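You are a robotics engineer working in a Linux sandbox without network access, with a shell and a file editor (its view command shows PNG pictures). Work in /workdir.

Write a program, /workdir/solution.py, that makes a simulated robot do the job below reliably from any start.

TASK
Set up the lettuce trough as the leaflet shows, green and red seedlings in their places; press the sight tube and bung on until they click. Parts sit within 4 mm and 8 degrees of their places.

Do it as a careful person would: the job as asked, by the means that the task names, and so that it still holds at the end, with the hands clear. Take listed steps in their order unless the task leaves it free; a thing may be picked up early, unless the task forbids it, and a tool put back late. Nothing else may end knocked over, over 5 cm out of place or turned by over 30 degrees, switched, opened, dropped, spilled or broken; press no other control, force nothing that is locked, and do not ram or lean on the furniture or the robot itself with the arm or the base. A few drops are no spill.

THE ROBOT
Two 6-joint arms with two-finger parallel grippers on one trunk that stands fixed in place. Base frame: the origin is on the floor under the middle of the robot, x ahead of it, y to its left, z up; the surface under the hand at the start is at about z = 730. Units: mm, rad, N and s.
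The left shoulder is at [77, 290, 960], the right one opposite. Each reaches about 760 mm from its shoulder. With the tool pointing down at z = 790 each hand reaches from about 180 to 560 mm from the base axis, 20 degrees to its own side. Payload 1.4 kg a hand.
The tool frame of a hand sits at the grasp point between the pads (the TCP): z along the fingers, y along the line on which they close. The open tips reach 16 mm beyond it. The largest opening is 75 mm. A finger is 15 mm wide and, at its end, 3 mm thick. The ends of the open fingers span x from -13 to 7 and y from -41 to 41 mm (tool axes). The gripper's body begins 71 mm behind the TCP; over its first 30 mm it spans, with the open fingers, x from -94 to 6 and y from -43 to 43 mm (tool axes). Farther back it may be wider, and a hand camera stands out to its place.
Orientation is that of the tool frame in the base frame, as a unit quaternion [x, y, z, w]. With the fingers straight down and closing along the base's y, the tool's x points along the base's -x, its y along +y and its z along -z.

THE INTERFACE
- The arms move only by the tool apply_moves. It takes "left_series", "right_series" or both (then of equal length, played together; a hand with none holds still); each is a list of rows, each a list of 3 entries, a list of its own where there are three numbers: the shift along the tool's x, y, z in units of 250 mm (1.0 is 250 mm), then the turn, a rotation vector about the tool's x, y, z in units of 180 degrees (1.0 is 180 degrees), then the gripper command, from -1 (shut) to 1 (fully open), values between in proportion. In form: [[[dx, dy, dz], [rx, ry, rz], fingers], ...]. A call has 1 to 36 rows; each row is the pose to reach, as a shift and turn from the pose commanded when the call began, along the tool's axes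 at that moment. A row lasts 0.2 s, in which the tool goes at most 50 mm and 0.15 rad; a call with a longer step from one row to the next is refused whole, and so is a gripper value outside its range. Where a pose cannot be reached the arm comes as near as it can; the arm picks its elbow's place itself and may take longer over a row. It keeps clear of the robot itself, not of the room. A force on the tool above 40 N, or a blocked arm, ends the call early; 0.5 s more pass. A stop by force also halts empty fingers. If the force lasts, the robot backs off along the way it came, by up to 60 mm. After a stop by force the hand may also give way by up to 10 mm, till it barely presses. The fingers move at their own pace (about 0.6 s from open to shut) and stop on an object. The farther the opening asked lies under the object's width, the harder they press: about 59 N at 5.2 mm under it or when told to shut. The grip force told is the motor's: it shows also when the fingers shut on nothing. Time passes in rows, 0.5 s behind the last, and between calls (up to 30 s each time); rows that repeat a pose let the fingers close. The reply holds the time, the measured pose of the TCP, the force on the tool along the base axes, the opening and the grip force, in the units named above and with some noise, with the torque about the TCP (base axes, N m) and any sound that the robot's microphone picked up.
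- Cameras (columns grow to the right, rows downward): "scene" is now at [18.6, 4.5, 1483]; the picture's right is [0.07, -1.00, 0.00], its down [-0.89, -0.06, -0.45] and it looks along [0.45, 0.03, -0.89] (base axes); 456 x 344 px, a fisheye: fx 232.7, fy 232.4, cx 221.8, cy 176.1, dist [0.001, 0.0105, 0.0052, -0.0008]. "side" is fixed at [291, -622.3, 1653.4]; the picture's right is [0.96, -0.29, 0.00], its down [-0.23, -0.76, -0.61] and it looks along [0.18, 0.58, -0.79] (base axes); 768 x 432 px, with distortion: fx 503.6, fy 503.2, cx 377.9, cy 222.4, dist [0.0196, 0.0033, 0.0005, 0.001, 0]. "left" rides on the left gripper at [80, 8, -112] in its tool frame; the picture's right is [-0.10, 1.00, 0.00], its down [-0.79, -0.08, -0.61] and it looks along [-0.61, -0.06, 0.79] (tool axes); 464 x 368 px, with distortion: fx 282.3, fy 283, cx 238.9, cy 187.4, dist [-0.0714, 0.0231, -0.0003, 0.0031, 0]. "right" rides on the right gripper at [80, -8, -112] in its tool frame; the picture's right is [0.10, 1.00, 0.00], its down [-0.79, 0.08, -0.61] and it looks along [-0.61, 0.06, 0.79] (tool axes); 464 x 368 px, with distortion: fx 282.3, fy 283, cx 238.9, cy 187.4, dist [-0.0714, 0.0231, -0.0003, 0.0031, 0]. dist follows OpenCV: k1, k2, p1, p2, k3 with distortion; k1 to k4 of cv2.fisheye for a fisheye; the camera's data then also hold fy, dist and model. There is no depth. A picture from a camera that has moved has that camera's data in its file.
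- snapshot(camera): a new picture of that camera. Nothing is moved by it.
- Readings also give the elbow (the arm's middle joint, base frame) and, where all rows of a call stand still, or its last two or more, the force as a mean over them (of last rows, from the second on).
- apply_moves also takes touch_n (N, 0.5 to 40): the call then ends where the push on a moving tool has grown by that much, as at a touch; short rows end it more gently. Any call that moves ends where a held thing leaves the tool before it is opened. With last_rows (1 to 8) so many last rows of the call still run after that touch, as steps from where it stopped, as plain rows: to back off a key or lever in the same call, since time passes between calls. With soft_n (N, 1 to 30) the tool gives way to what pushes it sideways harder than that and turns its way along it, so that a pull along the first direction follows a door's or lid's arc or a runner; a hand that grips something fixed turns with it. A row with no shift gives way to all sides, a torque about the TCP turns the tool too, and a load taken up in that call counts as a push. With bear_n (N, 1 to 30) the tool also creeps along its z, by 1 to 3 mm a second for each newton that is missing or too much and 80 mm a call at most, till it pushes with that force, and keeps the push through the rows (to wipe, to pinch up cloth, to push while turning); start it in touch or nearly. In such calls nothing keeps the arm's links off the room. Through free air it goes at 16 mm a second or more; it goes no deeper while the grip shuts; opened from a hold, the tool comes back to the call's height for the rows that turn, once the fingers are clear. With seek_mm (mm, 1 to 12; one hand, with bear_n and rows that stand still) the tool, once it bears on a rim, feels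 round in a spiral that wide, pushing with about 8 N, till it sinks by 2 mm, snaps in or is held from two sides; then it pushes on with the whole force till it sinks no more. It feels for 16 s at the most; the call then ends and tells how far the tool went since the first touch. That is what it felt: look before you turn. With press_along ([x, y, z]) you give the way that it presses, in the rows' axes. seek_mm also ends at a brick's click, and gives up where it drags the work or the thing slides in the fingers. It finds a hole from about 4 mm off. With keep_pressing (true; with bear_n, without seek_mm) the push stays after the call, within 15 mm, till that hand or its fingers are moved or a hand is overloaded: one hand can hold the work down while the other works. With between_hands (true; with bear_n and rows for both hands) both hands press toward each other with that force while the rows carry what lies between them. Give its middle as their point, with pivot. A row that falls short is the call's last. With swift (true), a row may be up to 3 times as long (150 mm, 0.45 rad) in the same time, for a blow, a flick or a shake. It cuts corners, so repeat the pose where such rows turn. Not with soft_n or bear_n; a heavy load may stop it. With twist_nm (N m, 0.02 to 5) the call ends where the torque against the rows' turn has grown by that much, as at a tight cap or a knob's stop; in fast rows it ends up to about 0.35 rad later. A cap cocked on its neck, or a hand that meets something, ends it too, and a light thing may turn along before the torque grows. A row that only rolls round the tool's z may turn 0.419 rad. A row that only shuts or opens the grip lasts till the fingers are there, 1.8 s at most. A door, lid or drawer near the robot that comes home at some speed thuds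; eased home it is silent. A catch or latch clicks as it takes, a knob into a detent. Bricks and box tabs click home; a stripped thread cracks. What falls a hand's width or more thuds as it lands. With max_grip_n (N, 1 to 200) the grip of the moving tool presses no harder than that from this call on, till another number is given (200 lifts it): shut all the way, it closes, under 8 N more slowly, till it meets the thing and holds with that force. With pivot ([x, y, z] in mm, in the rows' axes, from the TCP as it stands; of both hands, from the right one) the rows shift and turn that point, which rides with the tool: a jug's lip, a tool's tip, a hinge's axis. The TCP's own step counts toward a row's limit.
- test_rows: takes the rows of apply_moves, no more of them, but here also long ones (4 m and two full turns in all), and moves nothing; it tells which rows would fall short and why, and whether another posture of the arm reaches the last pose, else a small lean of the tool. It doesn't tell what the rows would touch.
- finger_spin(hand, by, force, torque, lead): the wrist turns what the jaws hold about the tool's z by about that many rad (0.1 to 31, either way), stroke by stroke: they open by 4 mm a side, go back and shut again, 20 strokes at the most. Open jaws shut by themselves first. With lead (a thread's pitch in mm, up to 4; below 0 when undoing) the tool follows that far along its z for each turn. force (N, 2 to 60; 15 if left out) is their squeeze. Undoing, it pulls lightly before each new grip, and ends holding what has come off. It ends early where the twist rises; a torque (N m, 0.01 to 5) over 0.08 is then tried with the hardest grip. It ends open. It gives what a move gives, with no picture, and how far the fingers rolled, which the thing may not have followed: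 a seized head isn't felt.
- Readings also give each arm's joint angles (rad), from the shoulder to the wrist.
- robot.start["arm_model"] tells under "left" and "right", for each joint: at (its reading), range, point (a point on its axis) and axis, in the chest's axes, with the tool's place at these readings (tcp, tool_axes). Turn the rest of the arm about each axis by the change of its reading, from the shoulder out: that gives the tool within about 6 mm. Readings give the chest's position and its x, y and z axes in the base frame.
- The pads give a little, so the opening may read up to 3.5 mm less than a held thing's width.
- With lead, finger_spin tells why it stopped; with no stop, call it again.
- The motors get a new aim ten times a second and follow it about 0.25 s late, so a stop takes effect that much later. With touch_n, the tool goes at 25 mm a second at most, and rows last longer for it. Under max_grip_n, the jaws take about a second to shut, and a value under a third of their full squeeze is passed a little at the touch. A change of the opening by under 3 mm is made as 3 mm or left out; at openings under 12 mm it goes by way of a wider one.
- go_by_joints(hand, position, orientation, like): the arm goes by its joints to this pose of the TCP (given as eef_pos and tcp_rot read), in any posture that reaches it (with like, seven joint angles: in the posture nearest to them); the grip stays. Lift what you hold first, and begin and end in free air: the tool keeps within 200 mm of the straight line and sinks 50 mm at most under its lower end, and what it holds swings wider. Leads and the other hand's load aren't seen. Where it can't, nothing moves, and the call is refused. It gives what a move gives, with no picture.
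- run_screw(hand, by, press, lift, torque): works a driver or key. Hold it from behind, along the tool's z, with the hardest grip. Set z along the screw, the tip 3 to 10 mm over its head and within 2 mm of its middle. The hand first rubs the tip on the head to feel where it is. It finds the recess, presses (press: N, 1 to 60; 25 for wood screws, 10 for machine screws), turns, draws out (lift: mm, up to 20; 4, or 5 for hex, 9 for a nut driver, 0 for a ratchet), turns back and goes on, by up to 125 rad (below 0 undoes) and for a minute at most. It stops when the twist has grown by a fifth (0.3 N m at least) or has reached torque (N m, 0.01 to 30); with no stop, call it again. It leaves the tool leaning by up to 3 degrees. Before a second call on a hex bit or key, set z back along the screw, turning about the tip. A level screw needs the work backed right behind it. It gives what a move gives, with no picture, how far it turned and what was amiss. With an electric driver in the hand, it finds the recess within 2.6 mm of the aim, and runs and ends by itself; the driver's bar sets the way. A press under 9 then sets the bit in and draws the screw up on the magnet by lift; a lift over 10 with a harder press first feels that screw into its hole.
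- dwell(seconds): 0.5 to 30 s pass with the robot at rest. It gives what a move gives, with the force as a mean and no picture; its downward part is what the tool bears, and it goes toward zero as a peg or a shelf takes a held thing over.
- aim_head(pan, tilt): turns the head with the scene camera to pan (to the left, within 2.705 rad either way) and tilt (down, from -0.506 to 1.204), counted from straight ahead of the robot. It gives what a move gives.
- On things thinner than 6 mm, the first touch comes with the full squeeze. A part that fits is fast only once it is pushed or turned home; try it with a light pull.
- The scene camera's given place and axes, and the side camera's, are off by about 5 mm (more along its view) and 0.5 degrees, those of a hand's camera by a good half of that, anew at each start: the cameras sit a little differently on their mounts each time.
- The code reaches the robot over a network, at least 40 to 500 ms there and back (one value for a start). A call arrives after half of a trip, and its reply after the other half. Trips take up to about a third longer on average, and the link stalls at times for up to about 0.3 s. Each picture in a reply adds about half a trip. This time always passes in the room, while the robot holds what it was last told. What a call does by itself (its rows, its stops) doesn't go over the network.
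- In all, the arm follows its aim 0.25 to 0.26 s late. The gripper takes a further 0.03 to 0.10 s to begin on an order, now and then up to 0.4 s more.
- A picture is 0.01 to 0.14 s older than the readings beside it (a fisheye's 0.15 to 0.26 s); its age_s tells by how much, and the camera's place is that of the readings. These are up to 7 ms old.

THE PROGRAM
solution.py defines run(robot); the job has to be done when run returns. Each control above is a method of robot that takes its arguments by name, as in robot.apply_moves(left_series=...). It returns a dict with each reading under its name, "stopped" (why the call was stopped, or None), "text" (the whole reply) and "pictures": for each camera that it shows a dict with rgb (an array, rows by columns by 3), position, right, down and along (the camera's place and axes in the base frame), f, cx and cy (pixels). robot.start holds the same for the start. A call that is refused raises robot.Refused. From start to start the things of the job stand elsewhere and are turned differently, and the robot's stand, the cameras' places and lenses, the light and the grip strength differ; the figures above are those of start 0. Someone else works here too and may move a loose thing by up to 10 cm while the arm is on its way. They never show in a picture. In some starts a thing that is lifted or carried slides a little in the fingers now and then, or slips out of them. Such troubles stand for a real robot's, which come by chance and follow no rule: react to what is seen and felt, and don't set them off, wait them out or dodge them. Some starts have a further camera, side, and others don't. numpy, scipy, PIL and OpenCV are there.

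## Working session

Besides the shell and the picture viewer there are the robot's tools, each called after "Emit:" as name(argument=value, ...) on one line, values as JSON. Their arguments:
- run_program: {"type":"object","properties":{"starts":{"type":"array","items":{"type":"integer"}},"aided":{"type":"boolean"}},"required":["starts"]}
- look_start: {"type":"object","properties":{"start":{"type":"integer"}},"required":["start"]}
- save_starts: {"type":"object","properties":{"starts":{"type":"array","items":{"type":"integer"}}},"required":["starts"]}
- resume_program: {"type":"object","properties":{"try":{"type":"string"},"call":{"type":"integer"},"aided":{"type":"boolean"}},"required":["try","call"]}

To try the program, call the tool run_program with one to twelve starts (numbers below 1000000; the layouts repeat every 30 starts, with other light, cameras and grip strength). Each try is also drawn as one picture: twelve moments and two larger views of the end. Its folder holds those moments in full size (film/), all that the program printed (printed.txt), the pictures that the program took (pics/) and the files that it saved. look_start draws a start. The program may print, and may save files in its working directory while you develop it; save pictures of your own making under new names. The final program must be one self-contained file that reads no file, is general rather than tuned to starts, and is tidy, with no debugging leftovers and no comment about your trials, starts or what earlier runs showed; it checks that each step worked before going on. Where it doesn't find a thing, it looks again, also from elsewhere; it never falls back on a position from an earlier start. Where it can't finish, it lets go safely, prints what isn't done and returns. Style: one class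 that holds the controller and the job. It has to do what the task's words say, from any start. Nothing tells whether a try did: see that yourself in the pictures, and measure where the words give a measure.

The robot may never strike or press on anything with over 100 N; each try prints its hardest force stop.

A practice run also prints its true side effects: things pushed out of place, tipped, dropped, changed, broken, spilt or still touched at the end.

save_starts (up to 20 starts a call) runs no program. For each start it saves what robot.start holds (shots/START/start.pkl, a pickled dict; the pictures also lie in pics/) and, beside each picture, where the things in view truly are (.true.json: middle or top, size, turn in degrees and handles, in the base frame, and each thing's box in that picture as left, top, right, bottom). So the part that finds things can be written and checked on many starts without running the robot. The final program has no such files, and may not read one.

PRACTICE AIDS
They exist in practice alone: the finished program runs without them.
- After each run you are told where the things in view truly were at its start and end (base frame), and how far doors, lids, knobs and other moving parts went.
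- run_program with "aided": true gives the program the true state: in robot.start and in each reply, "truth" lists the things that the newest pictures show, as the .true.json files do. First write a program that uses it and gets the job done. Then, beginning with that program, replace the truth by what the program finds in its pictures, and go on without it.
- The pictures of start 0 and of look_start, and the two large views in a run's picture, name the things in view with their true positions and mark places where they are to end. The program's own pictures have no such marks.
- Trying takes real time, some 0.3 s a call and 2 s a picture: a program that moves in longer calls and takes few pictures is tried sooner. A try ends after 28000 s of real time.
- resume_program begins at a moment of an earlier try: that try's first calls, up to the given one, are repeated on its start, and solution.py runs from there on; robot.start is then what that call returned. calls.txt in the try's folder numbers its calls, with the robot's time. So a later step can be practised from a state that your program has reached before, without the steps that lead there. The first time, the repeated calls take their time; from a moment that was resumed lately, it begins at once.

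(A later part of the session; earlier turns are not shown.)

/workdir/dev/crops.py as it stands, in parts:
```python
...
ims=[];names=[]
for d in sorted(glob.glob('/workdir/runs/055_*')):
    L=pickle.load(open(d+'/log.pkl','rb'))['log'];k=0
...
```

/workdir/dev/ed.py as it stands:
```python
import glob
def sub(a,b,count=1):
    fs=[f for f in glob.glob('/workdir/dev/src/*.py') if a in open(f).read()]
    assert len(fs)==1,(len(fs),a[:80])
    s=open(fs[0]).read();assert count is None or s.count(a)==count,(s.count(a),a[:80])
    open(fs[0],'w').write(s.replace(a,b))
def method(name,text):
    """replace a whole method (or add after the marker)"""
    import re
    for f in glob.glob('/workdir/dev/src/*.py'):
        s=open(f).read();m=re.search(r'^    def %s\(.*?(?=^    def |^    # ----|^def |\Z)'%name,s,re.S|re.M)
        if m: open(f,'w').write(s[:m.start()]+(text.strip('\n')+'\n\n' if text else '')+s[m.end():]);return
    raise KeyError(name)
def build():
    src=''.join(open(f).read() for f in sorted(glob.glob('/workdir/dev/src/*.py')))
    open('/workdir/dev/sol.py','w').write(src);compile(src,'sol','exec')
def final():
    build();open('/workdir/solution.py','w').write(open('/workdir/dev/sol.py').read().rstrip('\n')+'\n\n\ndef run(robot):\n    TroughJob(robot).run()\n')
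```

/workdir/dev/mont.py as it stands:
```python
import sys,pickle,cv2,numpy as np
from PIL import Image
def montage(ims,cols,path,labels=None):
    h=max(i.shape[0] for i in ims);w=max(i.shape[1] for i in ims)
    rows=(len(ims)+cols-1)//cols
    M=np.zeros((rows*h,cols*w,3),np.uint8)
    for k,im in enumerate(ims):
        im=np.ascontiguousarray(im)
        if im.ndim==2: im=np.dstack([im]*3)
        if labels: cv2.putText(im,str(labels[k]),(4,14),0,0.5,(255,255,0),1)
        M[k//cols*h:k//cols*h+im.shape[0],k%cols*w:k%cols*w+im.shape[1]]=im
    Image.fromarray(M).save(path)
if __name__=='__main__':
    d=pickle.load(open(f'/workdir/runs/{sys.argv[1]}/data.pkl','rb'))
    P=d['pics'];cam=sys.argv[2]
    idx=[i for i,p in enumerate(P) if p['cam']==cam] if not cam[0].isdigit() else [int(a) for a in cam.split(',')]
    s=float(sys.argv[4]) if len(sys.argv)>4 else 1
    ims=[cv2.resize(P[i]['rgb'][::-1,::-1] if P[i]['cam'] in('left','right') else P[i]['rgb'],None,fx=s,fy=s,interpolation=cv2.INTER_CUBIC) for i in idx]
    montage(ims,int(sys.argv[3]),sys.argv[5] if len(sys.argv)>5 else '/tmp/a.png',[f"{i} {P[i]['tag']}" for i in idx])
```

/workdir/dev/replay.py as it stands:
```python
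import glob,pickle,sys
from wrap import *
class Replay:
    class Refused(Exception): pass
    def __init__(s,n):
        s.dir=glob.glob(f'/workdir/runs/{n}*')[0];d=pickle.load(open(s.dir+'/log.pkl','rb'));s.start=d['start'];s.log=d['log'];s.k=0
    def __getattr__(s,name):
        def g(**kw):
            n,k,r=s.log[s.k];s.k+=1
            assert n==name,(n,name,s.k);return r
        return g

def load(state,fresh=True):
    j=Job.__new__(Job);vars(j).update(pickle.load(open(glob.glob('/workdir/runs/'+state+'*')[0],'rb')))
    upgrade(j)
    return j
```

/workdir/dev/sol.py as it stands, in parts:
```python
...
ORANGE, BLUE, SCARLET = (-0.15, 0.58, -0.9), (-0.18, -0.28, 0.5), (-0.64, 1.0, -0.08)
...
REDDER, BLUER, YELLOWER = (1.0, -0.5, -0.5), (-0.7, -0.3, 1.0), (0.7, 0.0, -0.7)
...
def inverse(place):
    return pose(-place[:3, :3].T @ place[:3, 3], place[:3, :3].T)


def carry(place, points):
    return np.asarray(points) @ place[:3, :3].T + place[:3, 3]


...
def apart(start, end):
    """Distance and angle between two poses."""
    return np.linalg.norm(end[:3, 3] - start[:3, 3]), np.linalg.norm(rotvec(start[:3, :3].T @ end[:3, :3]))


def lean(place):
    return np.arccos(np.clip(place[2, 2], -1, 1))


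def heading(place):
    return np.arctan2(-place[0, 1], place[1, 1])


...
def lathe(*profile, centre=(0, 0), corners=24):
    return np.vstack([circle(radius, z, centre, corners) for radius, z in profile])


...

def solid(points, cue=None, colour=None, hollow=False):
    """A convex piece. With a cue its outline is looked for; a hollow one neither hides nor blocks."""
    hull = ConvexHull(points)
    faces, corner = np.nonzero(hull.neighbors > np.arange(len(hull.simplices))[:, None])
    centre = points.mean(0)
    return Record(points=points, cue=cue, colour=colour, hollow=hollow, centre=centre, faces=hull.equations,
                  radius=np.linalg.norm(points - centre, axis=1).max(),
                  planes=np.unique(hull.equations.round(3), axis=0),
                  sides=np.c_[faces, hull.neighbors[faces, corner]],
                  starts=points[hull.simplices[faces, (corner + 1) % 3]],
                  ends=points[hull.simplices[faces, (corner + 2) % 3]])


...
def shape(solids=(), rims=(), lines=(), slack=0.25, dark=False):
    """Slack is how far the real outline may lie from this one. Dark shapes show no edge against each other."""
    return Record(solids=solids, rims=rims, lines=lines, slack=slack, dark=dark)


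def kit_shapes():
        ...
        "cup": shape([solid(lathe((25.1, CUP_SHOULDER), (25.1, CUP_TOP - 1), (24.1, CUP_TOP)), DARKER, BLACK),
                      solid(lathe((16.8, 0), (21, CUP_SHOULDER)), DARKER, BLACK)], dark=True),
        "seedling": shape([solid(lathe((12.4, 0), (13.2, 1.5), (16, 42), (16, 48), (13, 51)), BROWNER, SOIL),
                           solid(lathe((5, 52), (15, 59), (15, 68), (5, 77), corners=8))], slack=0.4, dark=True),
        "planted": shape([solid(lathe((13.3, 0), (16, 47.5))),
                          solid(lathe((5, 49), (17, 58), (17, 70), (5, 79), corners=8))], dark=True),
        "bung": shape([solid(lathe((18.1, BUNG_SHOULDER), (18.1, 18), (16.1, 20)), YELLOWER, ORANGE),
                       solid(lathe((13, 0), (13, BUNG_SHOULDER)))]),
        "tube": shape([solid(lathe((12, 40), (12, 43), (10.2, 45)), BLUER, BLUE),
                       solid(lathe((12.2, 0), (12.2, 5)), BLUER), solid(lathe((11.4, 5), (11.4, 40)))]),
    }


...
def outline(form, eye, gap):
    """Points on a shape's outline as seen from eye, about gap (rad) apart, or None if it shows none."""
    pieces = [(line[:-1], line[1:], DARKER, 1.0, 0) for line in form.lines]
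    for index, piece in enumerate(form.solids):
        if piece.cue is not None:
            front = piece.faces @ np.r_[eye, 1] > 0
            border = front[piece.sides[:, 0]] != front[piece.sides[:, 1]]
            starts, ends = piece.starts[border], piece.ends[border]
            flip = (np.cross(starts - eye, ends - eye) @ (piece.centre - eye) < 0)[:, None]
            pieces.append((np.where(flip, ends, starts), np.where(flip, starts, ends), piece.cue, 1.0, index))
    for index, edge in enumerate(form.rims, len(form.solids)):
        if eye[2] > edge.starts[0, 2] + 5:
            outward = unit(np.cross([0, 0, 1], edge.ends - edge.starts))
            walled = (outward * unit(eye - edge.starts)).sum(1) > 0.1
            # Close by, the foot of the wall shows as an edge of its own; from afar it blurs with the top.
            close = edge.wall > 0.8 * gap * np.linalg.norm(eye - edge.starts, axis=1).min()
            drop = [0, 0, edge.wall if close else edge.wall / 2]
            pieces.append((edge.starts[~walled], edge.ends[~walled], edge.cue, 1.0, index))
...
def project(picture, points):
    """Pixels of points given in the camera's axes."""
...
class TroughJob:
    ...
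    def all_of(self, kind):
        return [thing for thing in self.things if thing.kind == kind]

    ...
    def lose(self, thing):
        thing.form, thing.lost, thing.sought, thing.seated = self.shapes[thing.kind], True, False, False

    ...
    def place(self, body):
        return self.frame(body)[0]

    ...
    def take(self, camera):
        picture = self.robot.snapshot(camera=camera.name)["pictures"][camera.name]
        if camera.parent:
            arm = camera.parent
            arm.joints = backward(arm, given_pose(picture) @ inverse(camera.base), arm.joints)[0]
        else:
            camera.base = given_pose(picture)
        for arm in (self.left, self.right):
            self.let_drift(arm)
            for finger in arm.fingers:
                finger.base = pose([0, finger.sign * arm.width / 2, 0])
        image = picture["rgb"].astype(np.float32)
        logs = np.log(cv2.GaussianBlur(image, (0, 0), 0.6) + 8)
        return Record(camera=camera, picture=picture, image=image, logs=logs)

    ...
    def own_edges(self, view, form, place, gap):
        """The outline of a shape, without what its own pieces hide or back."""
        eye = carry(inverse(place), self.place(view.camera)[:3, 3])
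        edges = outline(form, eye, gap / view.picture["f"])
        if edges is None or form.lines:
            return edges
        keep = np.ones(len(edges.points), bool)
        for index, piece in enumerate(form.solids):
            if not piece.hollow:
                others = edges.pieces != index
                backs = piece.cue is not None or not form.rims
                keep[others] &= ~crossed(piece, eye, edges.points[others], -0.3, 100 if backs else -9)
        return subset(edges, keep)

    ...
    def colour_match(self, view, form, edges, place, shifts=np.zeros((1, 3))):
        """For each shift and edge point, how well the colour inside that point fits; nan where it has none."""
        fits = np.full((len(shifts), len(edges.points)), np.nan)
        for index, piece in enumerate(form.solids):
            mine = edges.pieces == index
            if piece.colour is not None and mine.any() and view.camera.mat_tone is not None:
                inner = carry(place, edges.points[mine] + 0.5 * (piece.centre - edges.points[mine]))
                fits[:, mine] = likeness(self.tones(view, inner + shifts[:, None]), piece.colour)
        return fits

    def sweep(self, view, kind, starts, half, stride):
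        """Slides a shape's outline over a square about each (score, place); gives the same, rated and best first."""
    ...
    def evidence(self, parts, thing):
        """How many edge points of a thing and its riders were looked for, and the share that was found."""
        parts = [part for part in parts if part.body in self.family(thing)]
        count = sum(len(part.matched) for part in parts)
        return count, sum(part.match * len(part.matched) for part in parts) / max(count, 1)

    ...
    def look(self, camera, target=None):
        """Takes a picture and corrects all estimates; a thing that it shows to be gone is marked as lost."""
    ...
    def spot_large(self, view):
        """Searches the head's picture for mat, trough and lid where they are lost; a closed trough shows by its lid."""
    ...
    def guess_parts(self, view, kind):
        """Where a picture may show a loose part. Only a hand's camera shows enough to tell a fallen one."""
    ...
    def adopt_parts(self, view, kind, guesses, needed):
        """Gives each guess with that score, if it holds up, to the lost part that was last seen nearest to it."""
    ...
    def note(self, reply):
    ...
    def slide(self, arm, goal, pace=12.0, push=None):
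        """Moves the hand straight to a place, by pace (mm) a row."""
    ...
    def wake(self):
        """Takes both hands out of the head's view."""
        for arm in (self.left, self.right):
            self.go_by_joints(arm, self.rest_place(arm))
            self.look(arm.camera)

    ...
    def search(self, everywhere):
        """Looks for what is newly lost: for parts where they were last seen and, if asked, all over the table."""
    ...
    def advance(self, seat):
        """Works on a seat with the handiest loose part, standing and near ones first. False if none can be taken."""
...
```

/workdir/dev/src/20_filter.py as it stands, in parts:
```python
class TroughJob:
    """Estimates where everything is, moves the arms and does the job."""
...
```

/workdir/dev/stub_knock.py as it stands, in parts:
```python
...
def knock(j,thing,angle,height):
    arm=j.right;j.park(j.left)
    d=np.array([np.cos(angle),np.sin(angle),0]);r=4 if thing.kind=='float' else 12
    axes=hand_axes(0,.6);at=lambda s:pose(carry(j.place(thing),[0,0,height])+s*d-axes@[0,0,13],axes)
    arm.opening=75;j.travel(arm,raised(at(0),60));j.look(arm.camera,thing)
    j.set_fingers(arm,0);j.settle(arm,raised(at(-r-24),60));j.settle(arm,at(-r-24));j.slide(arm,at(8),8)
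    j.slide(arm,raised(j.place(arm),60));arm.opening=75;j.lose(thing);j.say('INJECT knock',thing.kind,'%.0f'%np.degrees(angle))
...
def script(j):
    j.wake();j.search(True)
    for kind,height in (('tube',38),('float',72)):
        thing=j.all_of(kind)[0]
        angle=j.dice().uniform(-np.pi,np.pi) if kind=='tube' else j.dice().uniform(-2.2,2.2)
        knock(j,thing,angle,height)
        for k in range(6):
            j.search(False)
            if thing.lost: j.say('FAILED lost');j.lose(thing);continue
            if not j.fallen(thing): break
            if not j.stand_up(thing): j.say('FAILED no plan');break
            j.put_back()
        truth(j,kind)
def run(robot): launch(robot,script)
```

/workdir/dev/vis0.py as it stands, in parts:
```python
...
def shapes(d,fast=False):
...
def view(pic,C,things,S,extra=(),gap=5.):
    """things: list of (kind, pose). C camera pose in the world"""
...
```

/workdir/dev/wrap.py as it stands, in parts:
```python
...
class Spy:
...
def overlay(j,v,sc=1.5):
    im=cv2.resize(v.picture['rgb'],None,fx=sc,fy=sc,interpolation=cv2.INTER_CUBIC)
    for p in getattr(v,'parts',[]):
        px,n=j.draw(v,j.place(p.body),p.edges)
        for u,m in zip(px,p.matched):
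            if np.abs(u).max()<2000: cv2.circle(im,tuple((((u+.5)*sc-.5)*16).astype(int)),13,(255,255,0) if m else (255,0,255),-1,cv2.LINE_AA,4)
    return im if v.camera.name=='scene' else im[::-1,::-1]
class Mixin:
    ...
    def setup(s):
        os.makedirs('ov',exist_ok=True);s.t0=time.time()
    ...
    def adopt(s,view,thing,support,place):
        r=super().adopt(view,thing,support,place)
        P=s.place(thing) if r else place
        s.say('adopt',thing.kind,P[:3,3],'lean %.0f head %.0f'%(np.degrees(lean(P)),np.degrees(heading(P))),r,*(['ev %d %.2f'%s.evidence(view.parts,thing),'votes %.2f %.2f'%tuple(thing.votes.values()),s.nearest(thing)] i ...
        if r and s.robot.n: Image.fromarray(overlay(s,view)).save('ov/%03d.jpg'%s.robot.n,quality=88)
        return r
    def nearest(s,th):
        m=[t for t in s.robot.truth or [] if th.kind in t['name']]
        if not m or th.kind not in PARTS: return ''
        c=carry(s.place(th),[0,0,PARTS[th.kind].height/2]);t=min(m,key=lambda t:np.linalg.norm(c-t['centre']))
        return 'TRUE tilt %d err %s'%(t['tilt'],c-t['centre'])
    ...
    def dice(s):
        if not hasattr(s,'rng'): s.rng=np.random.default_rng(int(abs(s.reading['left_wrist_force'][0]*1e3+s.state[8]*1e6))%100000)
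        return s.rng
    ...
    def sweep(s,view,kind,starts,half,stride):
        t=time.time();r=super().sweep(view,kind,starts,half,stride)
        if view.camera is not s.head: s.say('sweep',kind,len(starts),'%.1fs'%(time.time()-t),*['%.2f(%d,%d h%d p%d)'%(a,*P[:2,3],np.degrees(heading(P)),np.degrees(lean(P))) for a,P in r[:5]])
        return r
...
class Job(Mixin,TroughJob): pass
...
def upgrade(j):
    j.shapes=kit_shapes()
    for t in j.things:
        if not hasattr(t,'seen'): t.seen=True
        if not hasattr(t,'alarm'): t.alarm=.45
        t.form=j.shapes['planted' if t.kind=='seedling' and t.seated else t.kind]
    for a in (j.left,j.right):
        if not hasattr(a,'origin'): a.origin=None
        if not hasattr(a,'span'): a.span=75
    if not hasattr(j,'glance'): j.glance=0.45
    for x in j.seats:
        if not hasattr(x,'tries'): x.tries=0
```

View /tmp/a.png

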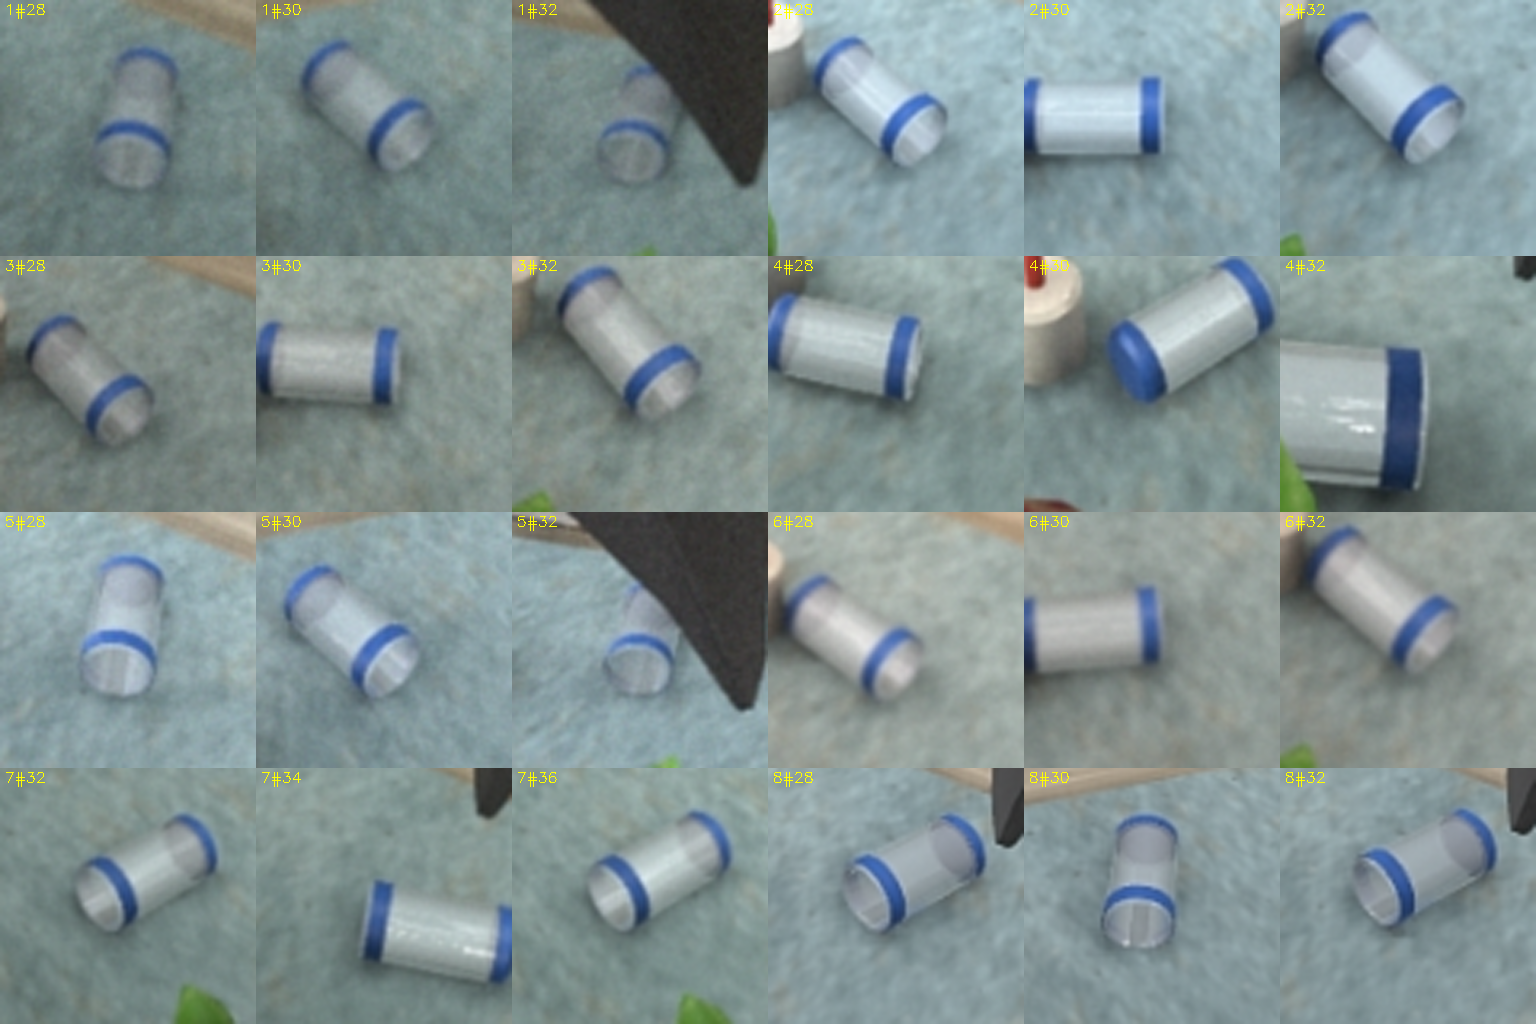

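```bash
cd /workdir/dev; cp ../dev/bak/solution_v2.py ../solution.py; cp sol.py bak/sol_before_bands.py; python3 - <<'E'
from ed import *
sub('''def solid(points, cue=None, colour=None, hollow=False):
    """A convex piece. With a cue its outline is looked for; a hollow one neither hides nor blocks."""
''','''def solid(points, cue=None, colour=None, hollow=False, bare=()):
    """A convex piece. With a cue its outline is looked for; a hollow one neither hides nor blocks.

    A bare end (-1 the foot, 1 the top) lacks the piece's colour and is left out of its outline.
    """
''')
sub('''                  radius=np.linalg.norm(points - centre, axis=1).max(),
''','''                  radius=np.linalg.norm(points - centre, axis=1).max(), middles=points[hull.simplices].mean(1),
                  bare=np.isin(hull.equations[:, 2].round(3), bare),
''')
sub('''        "tube": shape([solid(lathe((12, 40), (12, 43), (10.2, 45)), BLUER, BLUE),
                       solid(lathe((12.2, 0), (12.2, 5)), BLUER), solid(lathe((11.4, 5), (11.4, 40)))]),
''','''        "tube": shape([solid(lathe((12, 40), (12, 43), (10.2, 45)), BLUER, BLUE, bare=[-1]),
                       solid(lathe((12.2, 0), (12.2, 5)), BLUER, bare=[-1, 1]),
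                       solid(lathe((11.4, 5), (11.4, 40)), clear=True)]),
''')
sub("def solid(points, cue=None, colour=None, hollow=False, bare=()):","def solid(points, cue=None, colour=None, hollow=False, clear=False, bare=()):")
sub("    return Record(points=points, cue=cue, colour=colour, hollow=hollow, centre=centre, faces=hull.equations,\n",
    "    return Record(points=points, cue=cue, colour=colour, hollow=hollow, clear=clear, centre=centre,\n                  faces=hull.equations,\n")
sub('''            front = piece.faces @ np.r_[eye, 1] > 0
            border = front[piece.sides[:, 0]] != front[piece.sides[:, 1]]
            starts, ends = piece.starts[border], piece.ends[border]
            flip = (np.cross(starts - eye, ends - eye) @ (piece.centre - eye) < 0)[:, None]
''','''            front = ((piece.faces @ np.r_[eye, 1] > 0) & ~piece.bare)[piece.sides]
            border = front[:, 0] != front[:, 1]
            starts, ends = piece.starts[border], piece.ends[border]
            inner = piece.middles[piece.sides[front & border[:, None]]]
            flip = (np.cross(starts - eye, ends - eye) * (inner - eye)).sum(1, keepdims=True) < 0
''')
sub("                backs = piece.cue is not None or not form.rims\n","                backs = piece.cue is not None or not (form.rims or piece.clear)\n")
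sub('''        fits = np.full((len(shifts), len(edges.points)), np.nan)
        for index, piece in enumerate(form.solids):
            mine = edges.pieces == index
            if piece.colour is not None and mine.any() and view.camera.mat_tone is not None:
''','''        fits, eye = np.full((len(shifts), len(edges.points)), np.nan), inverse(place) @ self.place(view.camera)[:, 3]
        for index, piece in enumerate(form.solids):
            mine, shows = edges.pieces == index, piece.colour is not None and (piece.faces[piece.bare] @ eye < 0).all()
            if shows and mine.any() and view.camera.mat_tone is not None:
''')
build()
E
cat > t_lying.py <<'E'
"""offline: search for the knocked tube with the recorded views"""
import io,contextlib,copy
from replay import *
from multiprocessing import Pool
import stub_knock
from mont import montage
def one(run):
    out=io.StringIO();R=Replay(run);log=[];spy=Spy(R,log);os.chdir('/tmp');res=[];ims=[]
    with contextlib.redirect_stdout(out):
        j=Job(spy);j.setup();j.wake();j.search(True)
        th=j.all_of('tube')[0];stub_knock.knock(j,th,0,38)
        views=[]
        while len(views)<3:
            name,kw,r=R.log[R.k]
            if name!='snapshot':
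                a=j.right;old=a.joints;j.note(getattr(spy,name)(**kw));a.way=np.where(abs(a.joints-old)>.01,np.sign(a.joints-old),a.way);continue
            v=j.look(j.right.camera);views.append(v)
            t=[t for t in spy.truth if 'tube' in t['name']][0]
            if len(views)>1 and g:
                g2=j.sweep(v,'tube',g,4,1);res.append('  two views '+' '.join('%.2f(%d,%d h%d p%d)'%(a,*P[:2,3],np.degrees(heading(P)),np.degrees(lean(P))) for a,P in g2[:1]+[x for x in g2 if apart(x[1],g2[0][1])[0]>22][:2]))
                sv=j.state.copy(),j.spread.copy();j.adopt_parts(v,'tube',g2,.25)
                res.append('    adopted '+('no' if th.lost else '%s head %.0f ev %s %s'%(j.place(th)[:3,3],np.degrees(heading(j.place(th))),np.round(j.evidence(v.parts,th),2),j.nearest(th))))
                if not th.lost:
                    u=project(v.picture,carry(inverse(j.place(v.camera))@j.place(th),[0,0,22])).astype(int);x,y=np.clip(u-40,0,[384,288])
                    ims.append(overlay(j,v,3.5)[::-1,::-1][int(y*3.5):int(y*3.5)+280,int(x*3.5):int(x*3.5)+280][::-1,::-1].copy())
                j.state,j.spread=sv;j.lose(th)
            g=j.guess_parts(v,'tube')
            res.append(f'{run} #{spy.n} true head {t["yaw"]+90:.0f} '+' '.join('%.2f(%d,%d h%d p%d)'%(a,*P[:2,3],np.degrees(heading(P)),np.degrees(lean(P))) for a,P in g[:1]+[x for x in g if apart(x[1],g[0][1])[0]>22][:2]))
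    return res,ims
if __name__=='__main__':
    def safe(r):
        try: return one(r)
        except Exception as e: return [r+' '+repr(e)],[]
    with Pool(4) as p: A=p.map(safe,[f'055_start{k}' for k in range(1,9)])
    for res,ims in A: print(*res,sep='\n')
    montage([i for _,ims in A for i in ims],6,'/tmp/a.png',['']*20)
E
nproc; OMP_NUM_THREADS=1 timeout 560 python3 t_lying.py
```

```text
2
055_start1 #28 true head 22 0.51(660,-269 h29 p89)
  two views 0.29(658,-267 h14 p89)
    adopted [ 660.  -268.4  748.3] head 22 ev [27.   0.8] TRUE tilt 90 err [14.8  7.  -2.9]
055_start1 #30 true head 22 0.59(658,-267 h14 p89) 0.41(626,-286 h29 p89)
  two views 0.26(659,-270 h29 p89) 0.09(626,-289 h29 p89)
    adopted [ 659.1 -269.8  748.4] head 27 ev [15.   0.7] TRUE tilt 90 err [13.1  7.4 -2.5]
055_start1 #32 true head 22 
055_start2 AssertionError(('apply_moves', 'go_by_joints', 24))
055_start3 #28 true head 68 0.58(664,-259 h59 p89)
  two views 0.50(668,-259 h75 p89)
    adopted [ 667.6 -259.3  741. ] head 67 ev [23.  1.] TRUE tilt 90 err [ 19.3   9.4 -10.2]
055_start3 #30 true head 68 0.88(668,-259 h75 p89) 0.73(681,-215 h-105 p89) 0.62(675,-213 h-90 p89)
  two views 0.59(664,-258 h59 p89) 0.18(678,-212 h-105 p89) 0.17(687,-220 h-120 p89)
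    adopted [ 666.2 -259.5  741.5] head 66 ev [27.   0.8] TRUE tilt 90 err [ 18.3   9.1 -10.1]
055_start3 #32 true head 68 0.66(664,-258 h59 p89)
055_start4 AssertionError(('apply_moves', 'go_by_joints', 24))
055_start5 AssertionError(('snapshot', 'go_by_joints', 17))
055_start6 AssertionError(('apply_moves', 'go_by_joints', 24))
055_start7 #32 true head -70 0.67(659,-286 h-75 p89) 0.44(649,-250 h-75 p89)
  two views 0.63(662,-287 h-75 p89) 0.18(651,-249 h-75 p89)
    adopted [ 661.4 -288.1  744.6] head -68 ev [24.  1.] TRUE tilt 90 err [13.9  4.1 -6.8]
055_start7 #34 true head -70 0.93(662,-287 h-75 p89) 0.92(675,-331 h105 p89) 0.67(669,-333 h90 p89)
  two views 0.65(660,-286 h-75 p89) 0.20(650,-250 h-75 p89) 0.18(641,-253 h-59 p89)
    adopted [ 661.  -287.7  745.2] head -70 ev [26.  1.] TRUE tilt 90 err [12.8  4.2 -6.2]
055_start7 #36 true head -70 0.70(660,-286 h-75 p89) 0.46(650,-250 h-75 p89)
055_start8 #28 true head -23 0.62(668,-291 h-30 p89) 0.43(635,-272 h-30 p89)
  two views 0.37(669,-290 h-30 p89) 0.16(635,-271 h-30 p89)
    adopted [ 668.8 -290.7  744.3] head -24 ev [27.   0.8] TRUE tilt 90 err [10.3 -7.  -6.9]
055_start8 #30 true head -23 0.57(669,-290 h-30 p89)
  two views 0.36(667,-291 h-30 p89)
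    adopted [ 668.2 -291.4  744.3] head -23 ev [26.   0.9] TRUE tilt 90 err [ 9.8 -7.4 -7. ]
055_start8 #32 true head -23 0.64(668,-290 h-30 p89) 0.43(635,-272 h-30 p89) 0.40(639,-265 h-45 p89)
```

```bash
cd /workdir/dev; cat > t_bands.py <<'E'
"""offline: old and new tube model on the same pictures"""
import io,contextlib
from replay import *
NEW=kit_shapes()['tube']
OLD=shape([solid(lathe((12, 40), (12, 43), (10.2, 45)), BLUER, BLUE),solid(lathe((12.2, 0), (12.2, 5)), BLUER), solid(lathe((11.4, 5), (11.4, 40)))])
def head(run):
    R=Replay(run);spy=Spy(R,[]);j=Job(spy);j.setup();j.wake()
    spy.aim_head;j.note(spy.aim_head(pan=0,tilt=.95));v=j.look(j.head);j.spot_large(v);out=run
    for f in (OLD,NEW):
        j.shapes['tube']=f;th=j.all_of('tube')[0];j.lose(th);g=j.guess_parts(v,'tube');sv=j.state.copy(),j.spread.copy()
        j.adopt_parts(v,'tube',g,.5)
        out+=' | '+' '.join('%.2f(%d,%d)'%(a,*P[:2,3]) for a,P in g[:1]+[x for x in g if apart(x[1],g[0][1])[0]>22][:1])+(' lost' if th.lost else ' ev %d %.2f'%j.evidence(v.parts,th))
        j.state,j.spread=sv
    return out
os.chdir('/tmp')
for d in sorted(glob.glob('/workdir/runs/055_*')+glob.glob('/workdir/runs/052_*')+glob.glob('/workdir/runs/051_*')):
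    with contextlib.redirect_stdout(io.StringIO()):
        try: o=head(os.path.basename(d))
        except Exception as e: o=d+repr(e)
    print(o)
E
OMP_NUM_THREADS=1 timeout 560 python3 t_bands.py; ls ../runs/053_start38/*.pkl | tail -3
```

```text
051_start24 | 0.43(639,-264) lost | 0.45(645,-263) lost
051_start28 | 0.51(650,-273) 0.43(430,-437) lost | 0.46(655,-275) lost
051_start31 | 0.53(631,-279) 0.43(421,-443) lost | 0.46(635,-281) lost
051_start33 | 0.56(661,-275) 0.41(439,-440) lost | 0.48(666,-278) lost
052_start34 | 0.55(648,-264) 0.43(447,-434) lost | 0.49(654,-268) lost
052_start35 | 0.58(634,-271) 0.45(423,-442) lost | 0.50(639,-273) ev 12 0.75
052_start36 | 0.53(648,-271) lost | 0.49(655,-275) lost
052_start37 | 0.57(648,-274) 0.41(428,-439) lost | 0.48(654,-277) lost
052_start38 | 0.49(645,-272) 0.43(425,-442) lost | 0.51(651,-277) lost
052_start39 | 0.64(660,-276) 0.47(438,-442) lost | 0.50(665,-279) lost
052_start40 | 0.55(626,-281) 0.44(418,-444) lost | 0.48(633,-282) lost
052_start41 | 0.53(628,-274) lost | 0.47(635,-276) lost
052_start42 | 0.51(653,-259) lost | 0.49(659,-262) lost
052_start43 | 0.51(638,-264) 0.41(428,-440) lost | 0.46(645,-266) lost
052_start44 | 0.46(442,-438) 0.41(649,-266) lost | 0.45(652,-269) lost
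052_start45 | 0.62(633,-277) 0.48(424,-446) lost | 0.55(640,-282) ev 12 0.83
055_start1 | 0.53(643,-271) 0.42(434,-437) lost | 0.50(649,-273) lost
055_start2 | 0.69(651,-272) 0.44(436,-452) lost | 0.51(655,-275) lost
055_start3 | 0.61(656,-269) 0.41(435,-433) lost | 0.50(662,-271) lost
055_start4 | 0.54(620,-276) 0.43(417,-441) lost | 0.47(625,-276) lost
055_start5 | 0.61(636,-274) 0.43(425,-442) lost | 0.52(643,-276) ev 12 0.75
055_start6 | 0.54(648,-267) 0.45(437,-438) lost | 0.48(654,-269) lost
055_start7 | 0.52(652,-273) 0.41(431,-438) lost | 0.49(657,-276) lost
055_start8 | 0.60(653,-285) 0.44(427,-446) lost | 0.49(658,-287) lost
../runs/053_start38/s13_231.pkl
../runs/053_start38/s14_246.pkl
../runs/053_start38/s15_273.pkl
```

```bash
cd /workdir/dev; cat > t_bands2.py <<'E'
"""offline: old and new tube model on the same close pictures"""
import io,contextlib
from replay import *
from mont import montage
NEW=kit_shapes()['tube']
OLD=shape([solid(lathe((12, 40), (12, 43), (10.2, 45)), BLUER, BLUE),solid(lathe((12.2, 0), (12.2, 5)), BLUER), solid(lathe((11.4, 5), (11.4, 40)))])
real=sys.stdout;ims=[];names=[]
def go(run):
    R=Replay(run);j=load(run+'/s15');spy=Spy(R,[]);R.k=spy.n=j.calls;j.robot=spy;j.setup();th=j.all_of('tube')[0]
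    for a in (j.left,j.right):
        for f in a.fingers+[a.palm]:
            for p in f.form.solids: p.bare=np.zeros(len(p.faces),bool);p.clear=False
    j.shapes['tube']=th.form=OLD;look=j.look
    def both(camera,*a):
        sv=j.state.copy(),j.spread.copy(),R.k,spy.n,[(x.joints_seen,x.joints) for x in (j.left,j.right)];out=[]
        for f in (NEW,OLD):
            j.state,j.spread,R.k,spy.n=sv[0].copy(),sv[1].copy(),sv[2],sv[3]
            for x,(s,q) in zip((j.left,j.right),sv[4]): x.joints_seen,x.joints=s,q
            th.form=f;v=look(camera,*a);P=inverse(j.place(j.lid))@j.place(th);out.append((P,j.evidence(v.parts,th)))
            if f is NEW and len(ims)<24:
                u=project(v.picture,carry(inverse(j.place(v.camera))@j.place(th),[0,0,22])).astype(int);x,y=np.clip(u-60,0,[344,248])
                ims.append(overlay(j,v,2.2)[::-1,::-1][int(y*2.2):int(y*2.2)+264,int(x*2.2):int(x*2.2)+264][::-1,::-1].copy());names.append(run[-2:]+'#%d'%spy.n)
        t=[t for t in spy.truth if 'tube' in t['name']]
        print(run,spy.n,'new-old',out[0][0][:3,3]-out[1][0][:3,3],'lean %.1f %.1f'%(np.degrees(lean(out[0][0])),np.degrees(lean(out[1][0]))),'true',t and t[0]['tilt'],'ev %d %.2f'%out[0][1],'%d %.2f'%out[1][1],'held' if th.parent.side else '',file=real)
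        return v
    j.look=both;j.advance(j.seats[15])
os.chdir('/tmp')
for run in ('053_start34','053_start36','053_start38','053_start45'):
    with contextlib.redirect_stdout(io.StringIO()):
        try: go(run)
        except Exception as e: print(run,repr(e),file=real)
montage(ims,6,'/tmp/a.png',names)
E
OMP_NUM_THREADS=1 timeout 560 python3 t_bands2.py
```

```text
053_start34 AttributeError("Can't get local object 'go.<locals>.both'")
053_start36 AttributeError("Can't get local object 'go.<locals>.both'")
053_start38 AttributeError("Can't get local object 'go.<locals>.both'")
053_start45 AttributeError("Can't get local object 'go.<locals>.both'")Traceback (most recent call last):
  File "/workdir/dev/t_bands2.py", line 32, in <module>
    montage(ims,6,'/tmp/a.png',names)
    ~~~~~~~^^^^^^^^^^^^^^^^^^^^^^^^^^
  File "/workdir/dev/mont.py", line 4, in montage
    h=max(i.shape[0] for i in ims);w=max(i.shape[1] for i in ims)
ValueError: max() iterable argument is empty
```

View /tmp/a.png

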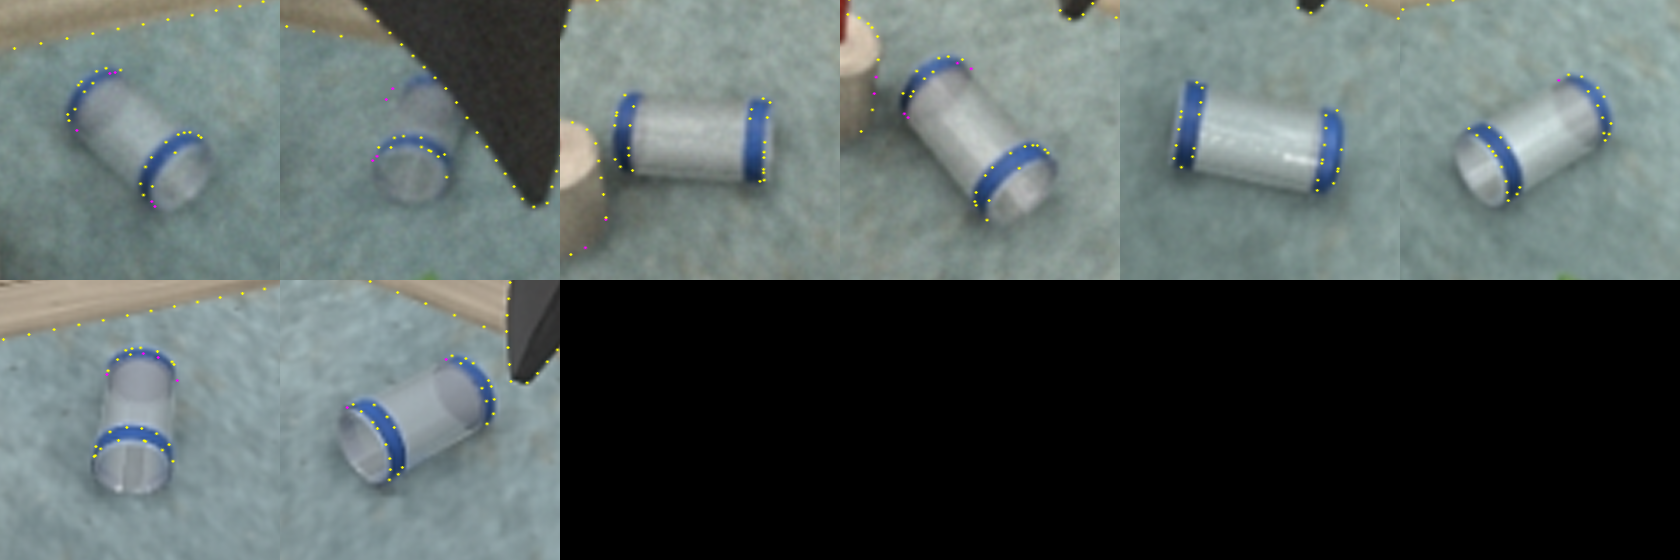

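```bash
cd /workdir/dev; sed -i 's/j.look=both;j.advance(j.seats\[15\])/j.look=both;TroughJob.advance(j,j.seats[15])/' t_bands2.py; OMP_NUM_THREADS=1 timeout 560 python3 t_bands2.py
```

```text
053_start34 287 new-old [ 0.  0. -0.] lean 0.1 0.1 true 0 ev 49 0.91 32 0.87 
053_start34 289 new-old [ 0.  0. -0.] lean 0.1 0.1 true 0 ev 54 0.83 36 0.86 
053_start34 292 new-old [ 0.9  0.1 -0.4] lean 1.3 0.8 true 1 ev 45 0.96 28 0.87 held
053_start34 294 new-old [ 0.4  0.2 -0.3] lean 0.7 0.7 true 0 ev 45 0.92 28 0.93 held
053_start34 296 new-old [ 0.2  0.1 -0.2] lean 0.3 0.5 true 1 ev 45 0.81 28 0.90 held
053_start34 298 new-old [ 0.1  0.1 -0.1] lean 0.2 0.5 true 1 ev 45 0.77 28 0.90 held
053_start34 300 new-old [ 0.   0.  -0.1] lean 0.1 0.4 true 1 ev 45 0.72 28 0.78 held
053_start34 306 new-old [ 0.4  0.3 -0.3] lean 0.6 0.1 true 0 ev 49 0.85 33 0.88 
053_start36 359 new-old [ 0.  0. -0.] lean 0.1 0.1 true 0 ev 49 0.83 32 0.91 
053_start36 361 new-old [ 0.  0. -0.] lean 0.1 0.1 true 0 ev 52 0.85 33 0.89 
053_start36 364 new-old [ 0.9 -0.  -0.3] lean 0.3 0.7 true 1 ev 45 0.87 27 0.86 held
053_start36 366 new-old [ 0.5  0.2 -0.2] lean 0.2 0.2 true 0 ev 45 0.82 27 0.89 held
053_start36 368 new-old [ 0.3  0.1 -0.1] lean 0.5 0.5 true 0 ev 45 0.77 27 0.89 held
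053_start36 370 new-old [ 0.1 -0.  -0. ] lean 0.5 0.5 true 0 ev 45 0.76 27 0.89 held
053_start36 372 new-old [-0.1 -0.1  0. ] lean 0.2 0.3 true 0 ev 45 0.69 27 0.81 held
053_start36 379 new-old [ 0.4 -0.  -0.1] lean 1.0 0.4 true 0 ev 51 0.76 33 0.94 
053_start38 276 new-old [ 0.  0. -0.] lean 0.1 0.1 true 0 ev 48 0.78 30 0.97 
053_start38 278 new-old [ 0.  0. -0.] lean 0.1 0.1 true 0 ev 53 0.73 36 0.89 
053_start38 281 new-old [ 0.8 -0.1 -0.2] lean 1.1 0.3 true 0 ev 44 0.83 28 0.90 held
053_start38 283 new-old [ 0.4  0.2 -0.1] lean 0.9 0.2 true 0 ev 44 0.79 28 0.93 held
053_start38 285 new-old [ 0.2  0.1 -0. ] lean 1.0 0.4 true 1 ev 44 0.79 28 0.93 held
053_start38 287 new-old [ 0.2  0.1 -0. ] lean 0.8 0.4 true 1 ev 43 0.79 28 0.93 held
053_start38 289 new-old [ 0.1  0.1 -0. ] lean 0.7 0.3 true 1 ev 43 0.79 28 0.93 held
053_start38 291 new-old [ 0.1  0.1 -0. ] lean 0.4 0.5 true 2 ev 43 0.79 28 0.90 held
053_start38 298 new-old [ 0.3  0.2 -0.1] lean 0.8 0.2 true 0 ev 50 0.78 33 0.91 
053_start45 310 new-old [ 0.  0. -0.] lean 0.1 0.1 true 0 ev 48 0.87 29 0.93 
053_start45 312 new-old [ 0.  0. -0.] lean 0.1 0.1 true 0 ev 53 0.85 35 0.92 
053_start45 315 new-old [ 0.8  0.  -0.3] lean 0.7 0.1 true 0 ev 45 0.92 28 0.90 held
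053_start45 317 new-old [ 0.3  0.2 -0.1] lean 0.9 0.6 true 0 ev 45 0.81 28 0.93 held
053_start45 319 new-old [ 0.2  0.1 -0.1] lean 0.3 0.1 true 1 ev 45 0.79 28 0.97 held
053_start45 321 new-old [ 0.1  0.  -0. ] lean 0.7 0.6 true 1 ev 39 0.72 28 0.93 held
053_start45 323 new-old [ 0.  0. -0.] lean 0.2 0.2 true 1 ev 45 0.83 29 0.90 held
053_start45 330 new-old [ 0.2  0.1 -0.2] lean 0.8 0.5 true 0 ev 50 0.83 34 0.94 
```

View /tmp/a.png

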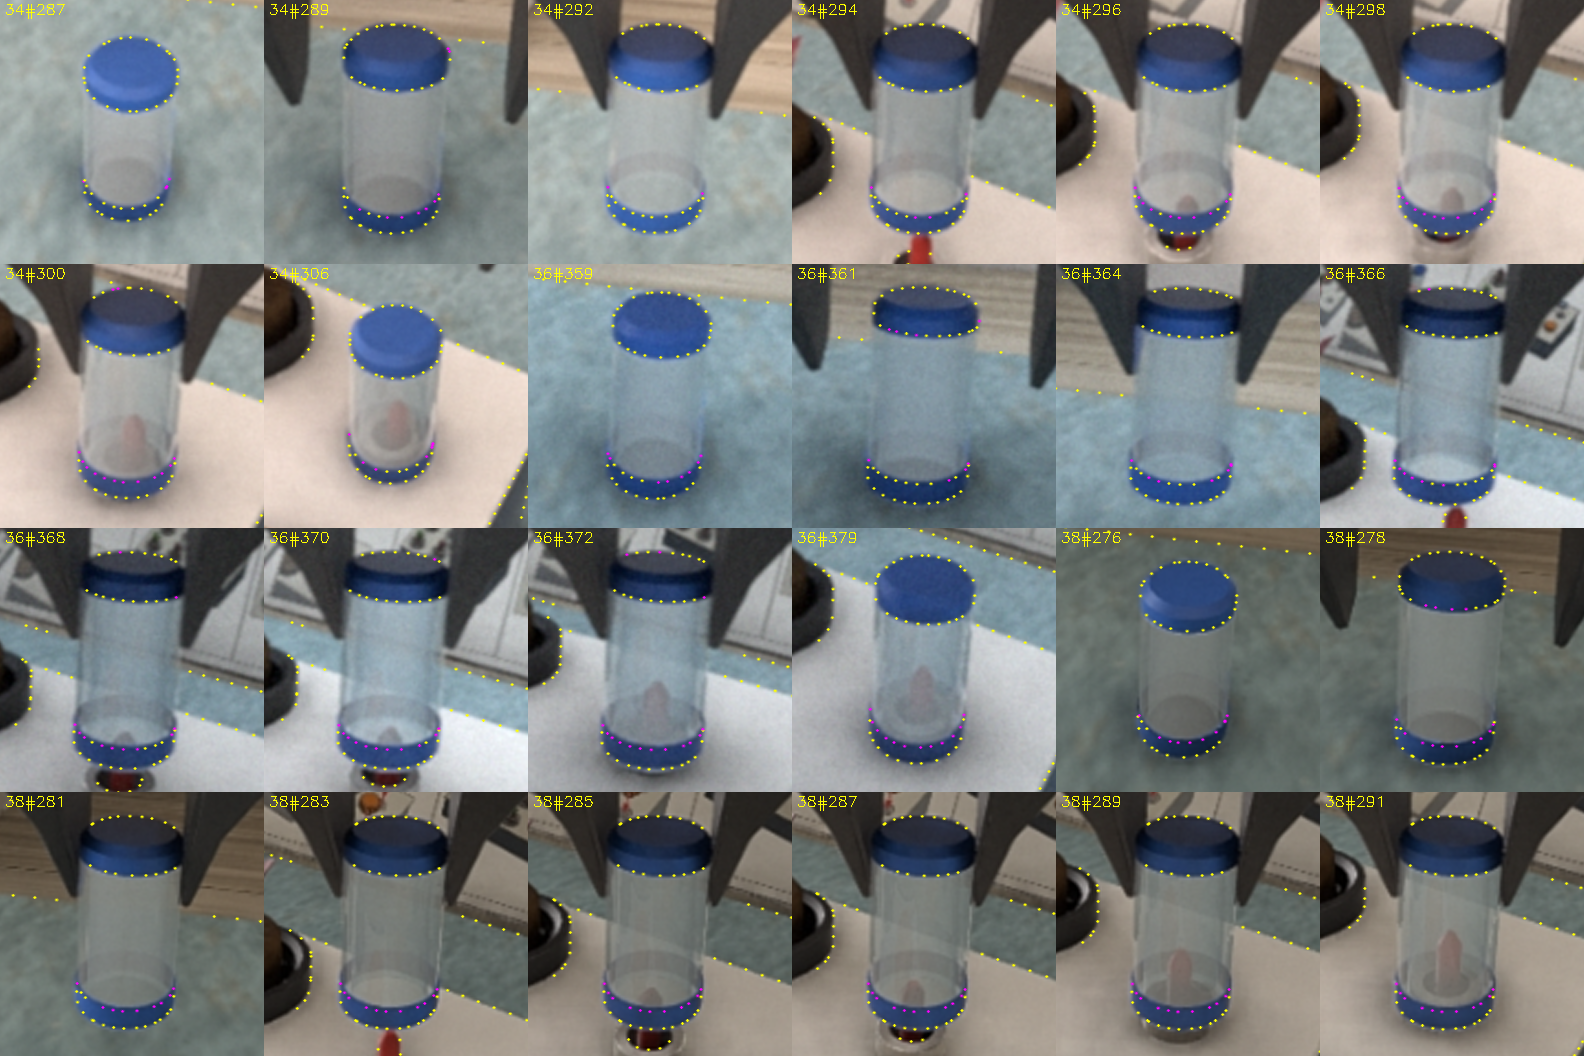

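```bash
cd /workdir/dev; cat > t_bands3.py <<'E'
import io,contextlib
from replay import *
def make(lo,hi,cap,r=12.2): return shape([solid(lathe((12, cap), (12, 43), (10.2, 45)), BLUER, BLUE,bare=[-1]),solid(lathe((r, lo), (r, hi)), BLUER,bare=[-1,1]), solid(lathe((11.4, hi), (11.4, cap)),clear=True)])
C=[(0,6,40),(0,6,39.5),(0,6.5,39.5),(0.5,6.5,39.5),(0,6,39),(0,6,39.5,11.9),(0,5.7,39.5,11.9)]
F=[make(*c) for c in C]
OLD=shape([solid(lathe((12, 40), (12, 43), (10.2, 45)), BLUER, BLUE),solid(lathe((12.2, 0), (12.2, 5)), BLUER), solid(lathe((11.4, 5), (11.4, 40)))])
real=sys.stdout;res=[]
def go(run):
    R=Replay(run);j=load(run+'/s15');spy=Spy(R,[]);R.k=spy.n=j.calls;j.robot=spy;j.setup();th=j.all_of('tube')[0]
    for a in (j.left,j.right):
        for f in a.fingers+[a.palm]:
            for p in f.form.solids: p.bare=np.zeros(len(p.faces),bool);p.clear=False
    j.shapes['tube']=th.form=OLD
    def both(camera,*a):
        sv=j.state.copy(),j.spread.copy(),R.k,spy.n,[(x.joints_seen,x.joints) for x in (j.left,j.right)];out=[]
        for f in F+[OLD]:
            j.state,j.spread,R.k,spy.n=sv[0].copy(),sv[1].copy(),sv[2],sv[3]
            for x,(s,q) in zip((j.left,j.right),sv[4]): x.joints_seen,x.joints=s,q
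            th.form=f;v=TroughJob.look(j,camera,*a);P=inverse(j.place(j.lid))@j.place(th);p=[p for p in v.parts if p.body is th][0]
            out.append([*P[:3,3],np.degrees(lean(P)),p.match,np.sqrt(np.mean(np.minimum(abs(p.misses),1.5)**2))])
        if th.parent.side or th.parent is j.lid: out=np.array(out);out[:,:3]-=out[-1,:3].copy();res.append(out)
        return v
    j.look=both;TroughJob.advance(j,j.seats[15])
os.chdir('/tmp')
for run in ('053_start34','053_start36','053_start38','053_start45'):
    with contextlib.redirect_stdout(io.StringIO()): go(run)
for c,m in zip(C+['old'],np.mean(res,0)): print(c,*['%.2f'%x for x in m])
E
OMP_NUM_THREADS=1 timeout 560 python3 t_bands3.py
```

```text
(0, 6, 40) 0.25 0.09 -0.12 0.62 0.97 0.46
(0, 6, 39.5) 0.00 -0.01 -0.11 0.44 0.97 0.42
(0, 6.5, 39.5) -0.31 -0.15 0.12 0.41 0.96 0.47
(0.5, 6.5, 39.5) -0.59 -0.25 0.13 0.63 0.97 0.48
(0, 6, 39) -0.29 -0.13 -0.07 1.25 0.97 0.44
(0, 6, 39.5, 11.9) -0.38 -0.20 0.02 0.66 0.95 0.53
(0, 5.7, 39.5, 11.9) -0.13 -0.10 -0.15 0.77 0.95 0.57
old 0.00 0.00 0.00 0.40 0.90 0.60
```

```bash
cd /workdir/dev; python3 - <<'E'
from ed import *
sub("lathe((12, 40), (12, 43), (10.2, 45)), BLUER, BLUE","lathe((12, 39.5), (12, 43), (10.2, 45)), BLUER, BLUE")
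sub("lathe((12.2, 0), (12.2, 5))","lathe((12.2, 0), (12.2, 6))")
sub("lathe((11.4, 5), (11.4, 40))","lathe((11.4, 6), (11.4, 39.5))")
sub('''    """A convex piece. With a cue its outline is looked for; a hollow one neither hides nor blocks.

    A bare end (-1 the foot, 1 the top) lacks the piece's colour and is left out of its outline.
    """
''','''    """A convex piece. With a cue its outline is looked for, leaving out its bare ends (-1 the foot, 1 the top).

    A hollow piece neither hides nor blocks; against a clear one the outlines of the others still show.
    """
''')
sub('''                  faces=hull.equations,
                  radius=np.linalg.norm(points - centre, axis=1).max(), middles=points[hull.simplices].mean(1),
                  bare=np.isin(hull.equations[:, 2].round(3), bare),
                  planes=np.unique(hull.equations.round(3), axis=0),
''','''                  radius=np.linalg.norm(points - centre, axis=1).max(),
                  faces=hull.equations, planes=np.unique(hull.equations.round(3), axis=0),
                  middles=points[hull.simplices].mean(1), bare=np.isin(hull.equations[:, 2].round(3), bare),
''')
build()
s=open('stub_knock.py').read()
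s=s.replace("j.slide(arm,at(8),8)","j.slide(arm,at(8 if thing.kind=='tube' else 48),8)").replace("('float',72)","('float',60)")
s=s.replace("def run(robot)","def run(robot)").replace("j.dice().uniform(-2.2,2.2)","j.dice().uniform(-1.2,1.7)")
open('stub_knock.py','w').write(s)
s=open('wrap.py').read()
s=s.replace("        if not hasattr(a,'span'): a.span=75\n","        if not hasattr(a,'span'): a.span=75\n        for f in a.fingers+[a.palm]:\n            for p in f.form.solids: p.bare=np.zeros(len(p.faces),bool);p.clear=False\n")
open('wrap.py','w').write(s)
E
awk 'length>120' sol.py; cp stub_knock.py ../solution.py
```

```text
(no output)
```

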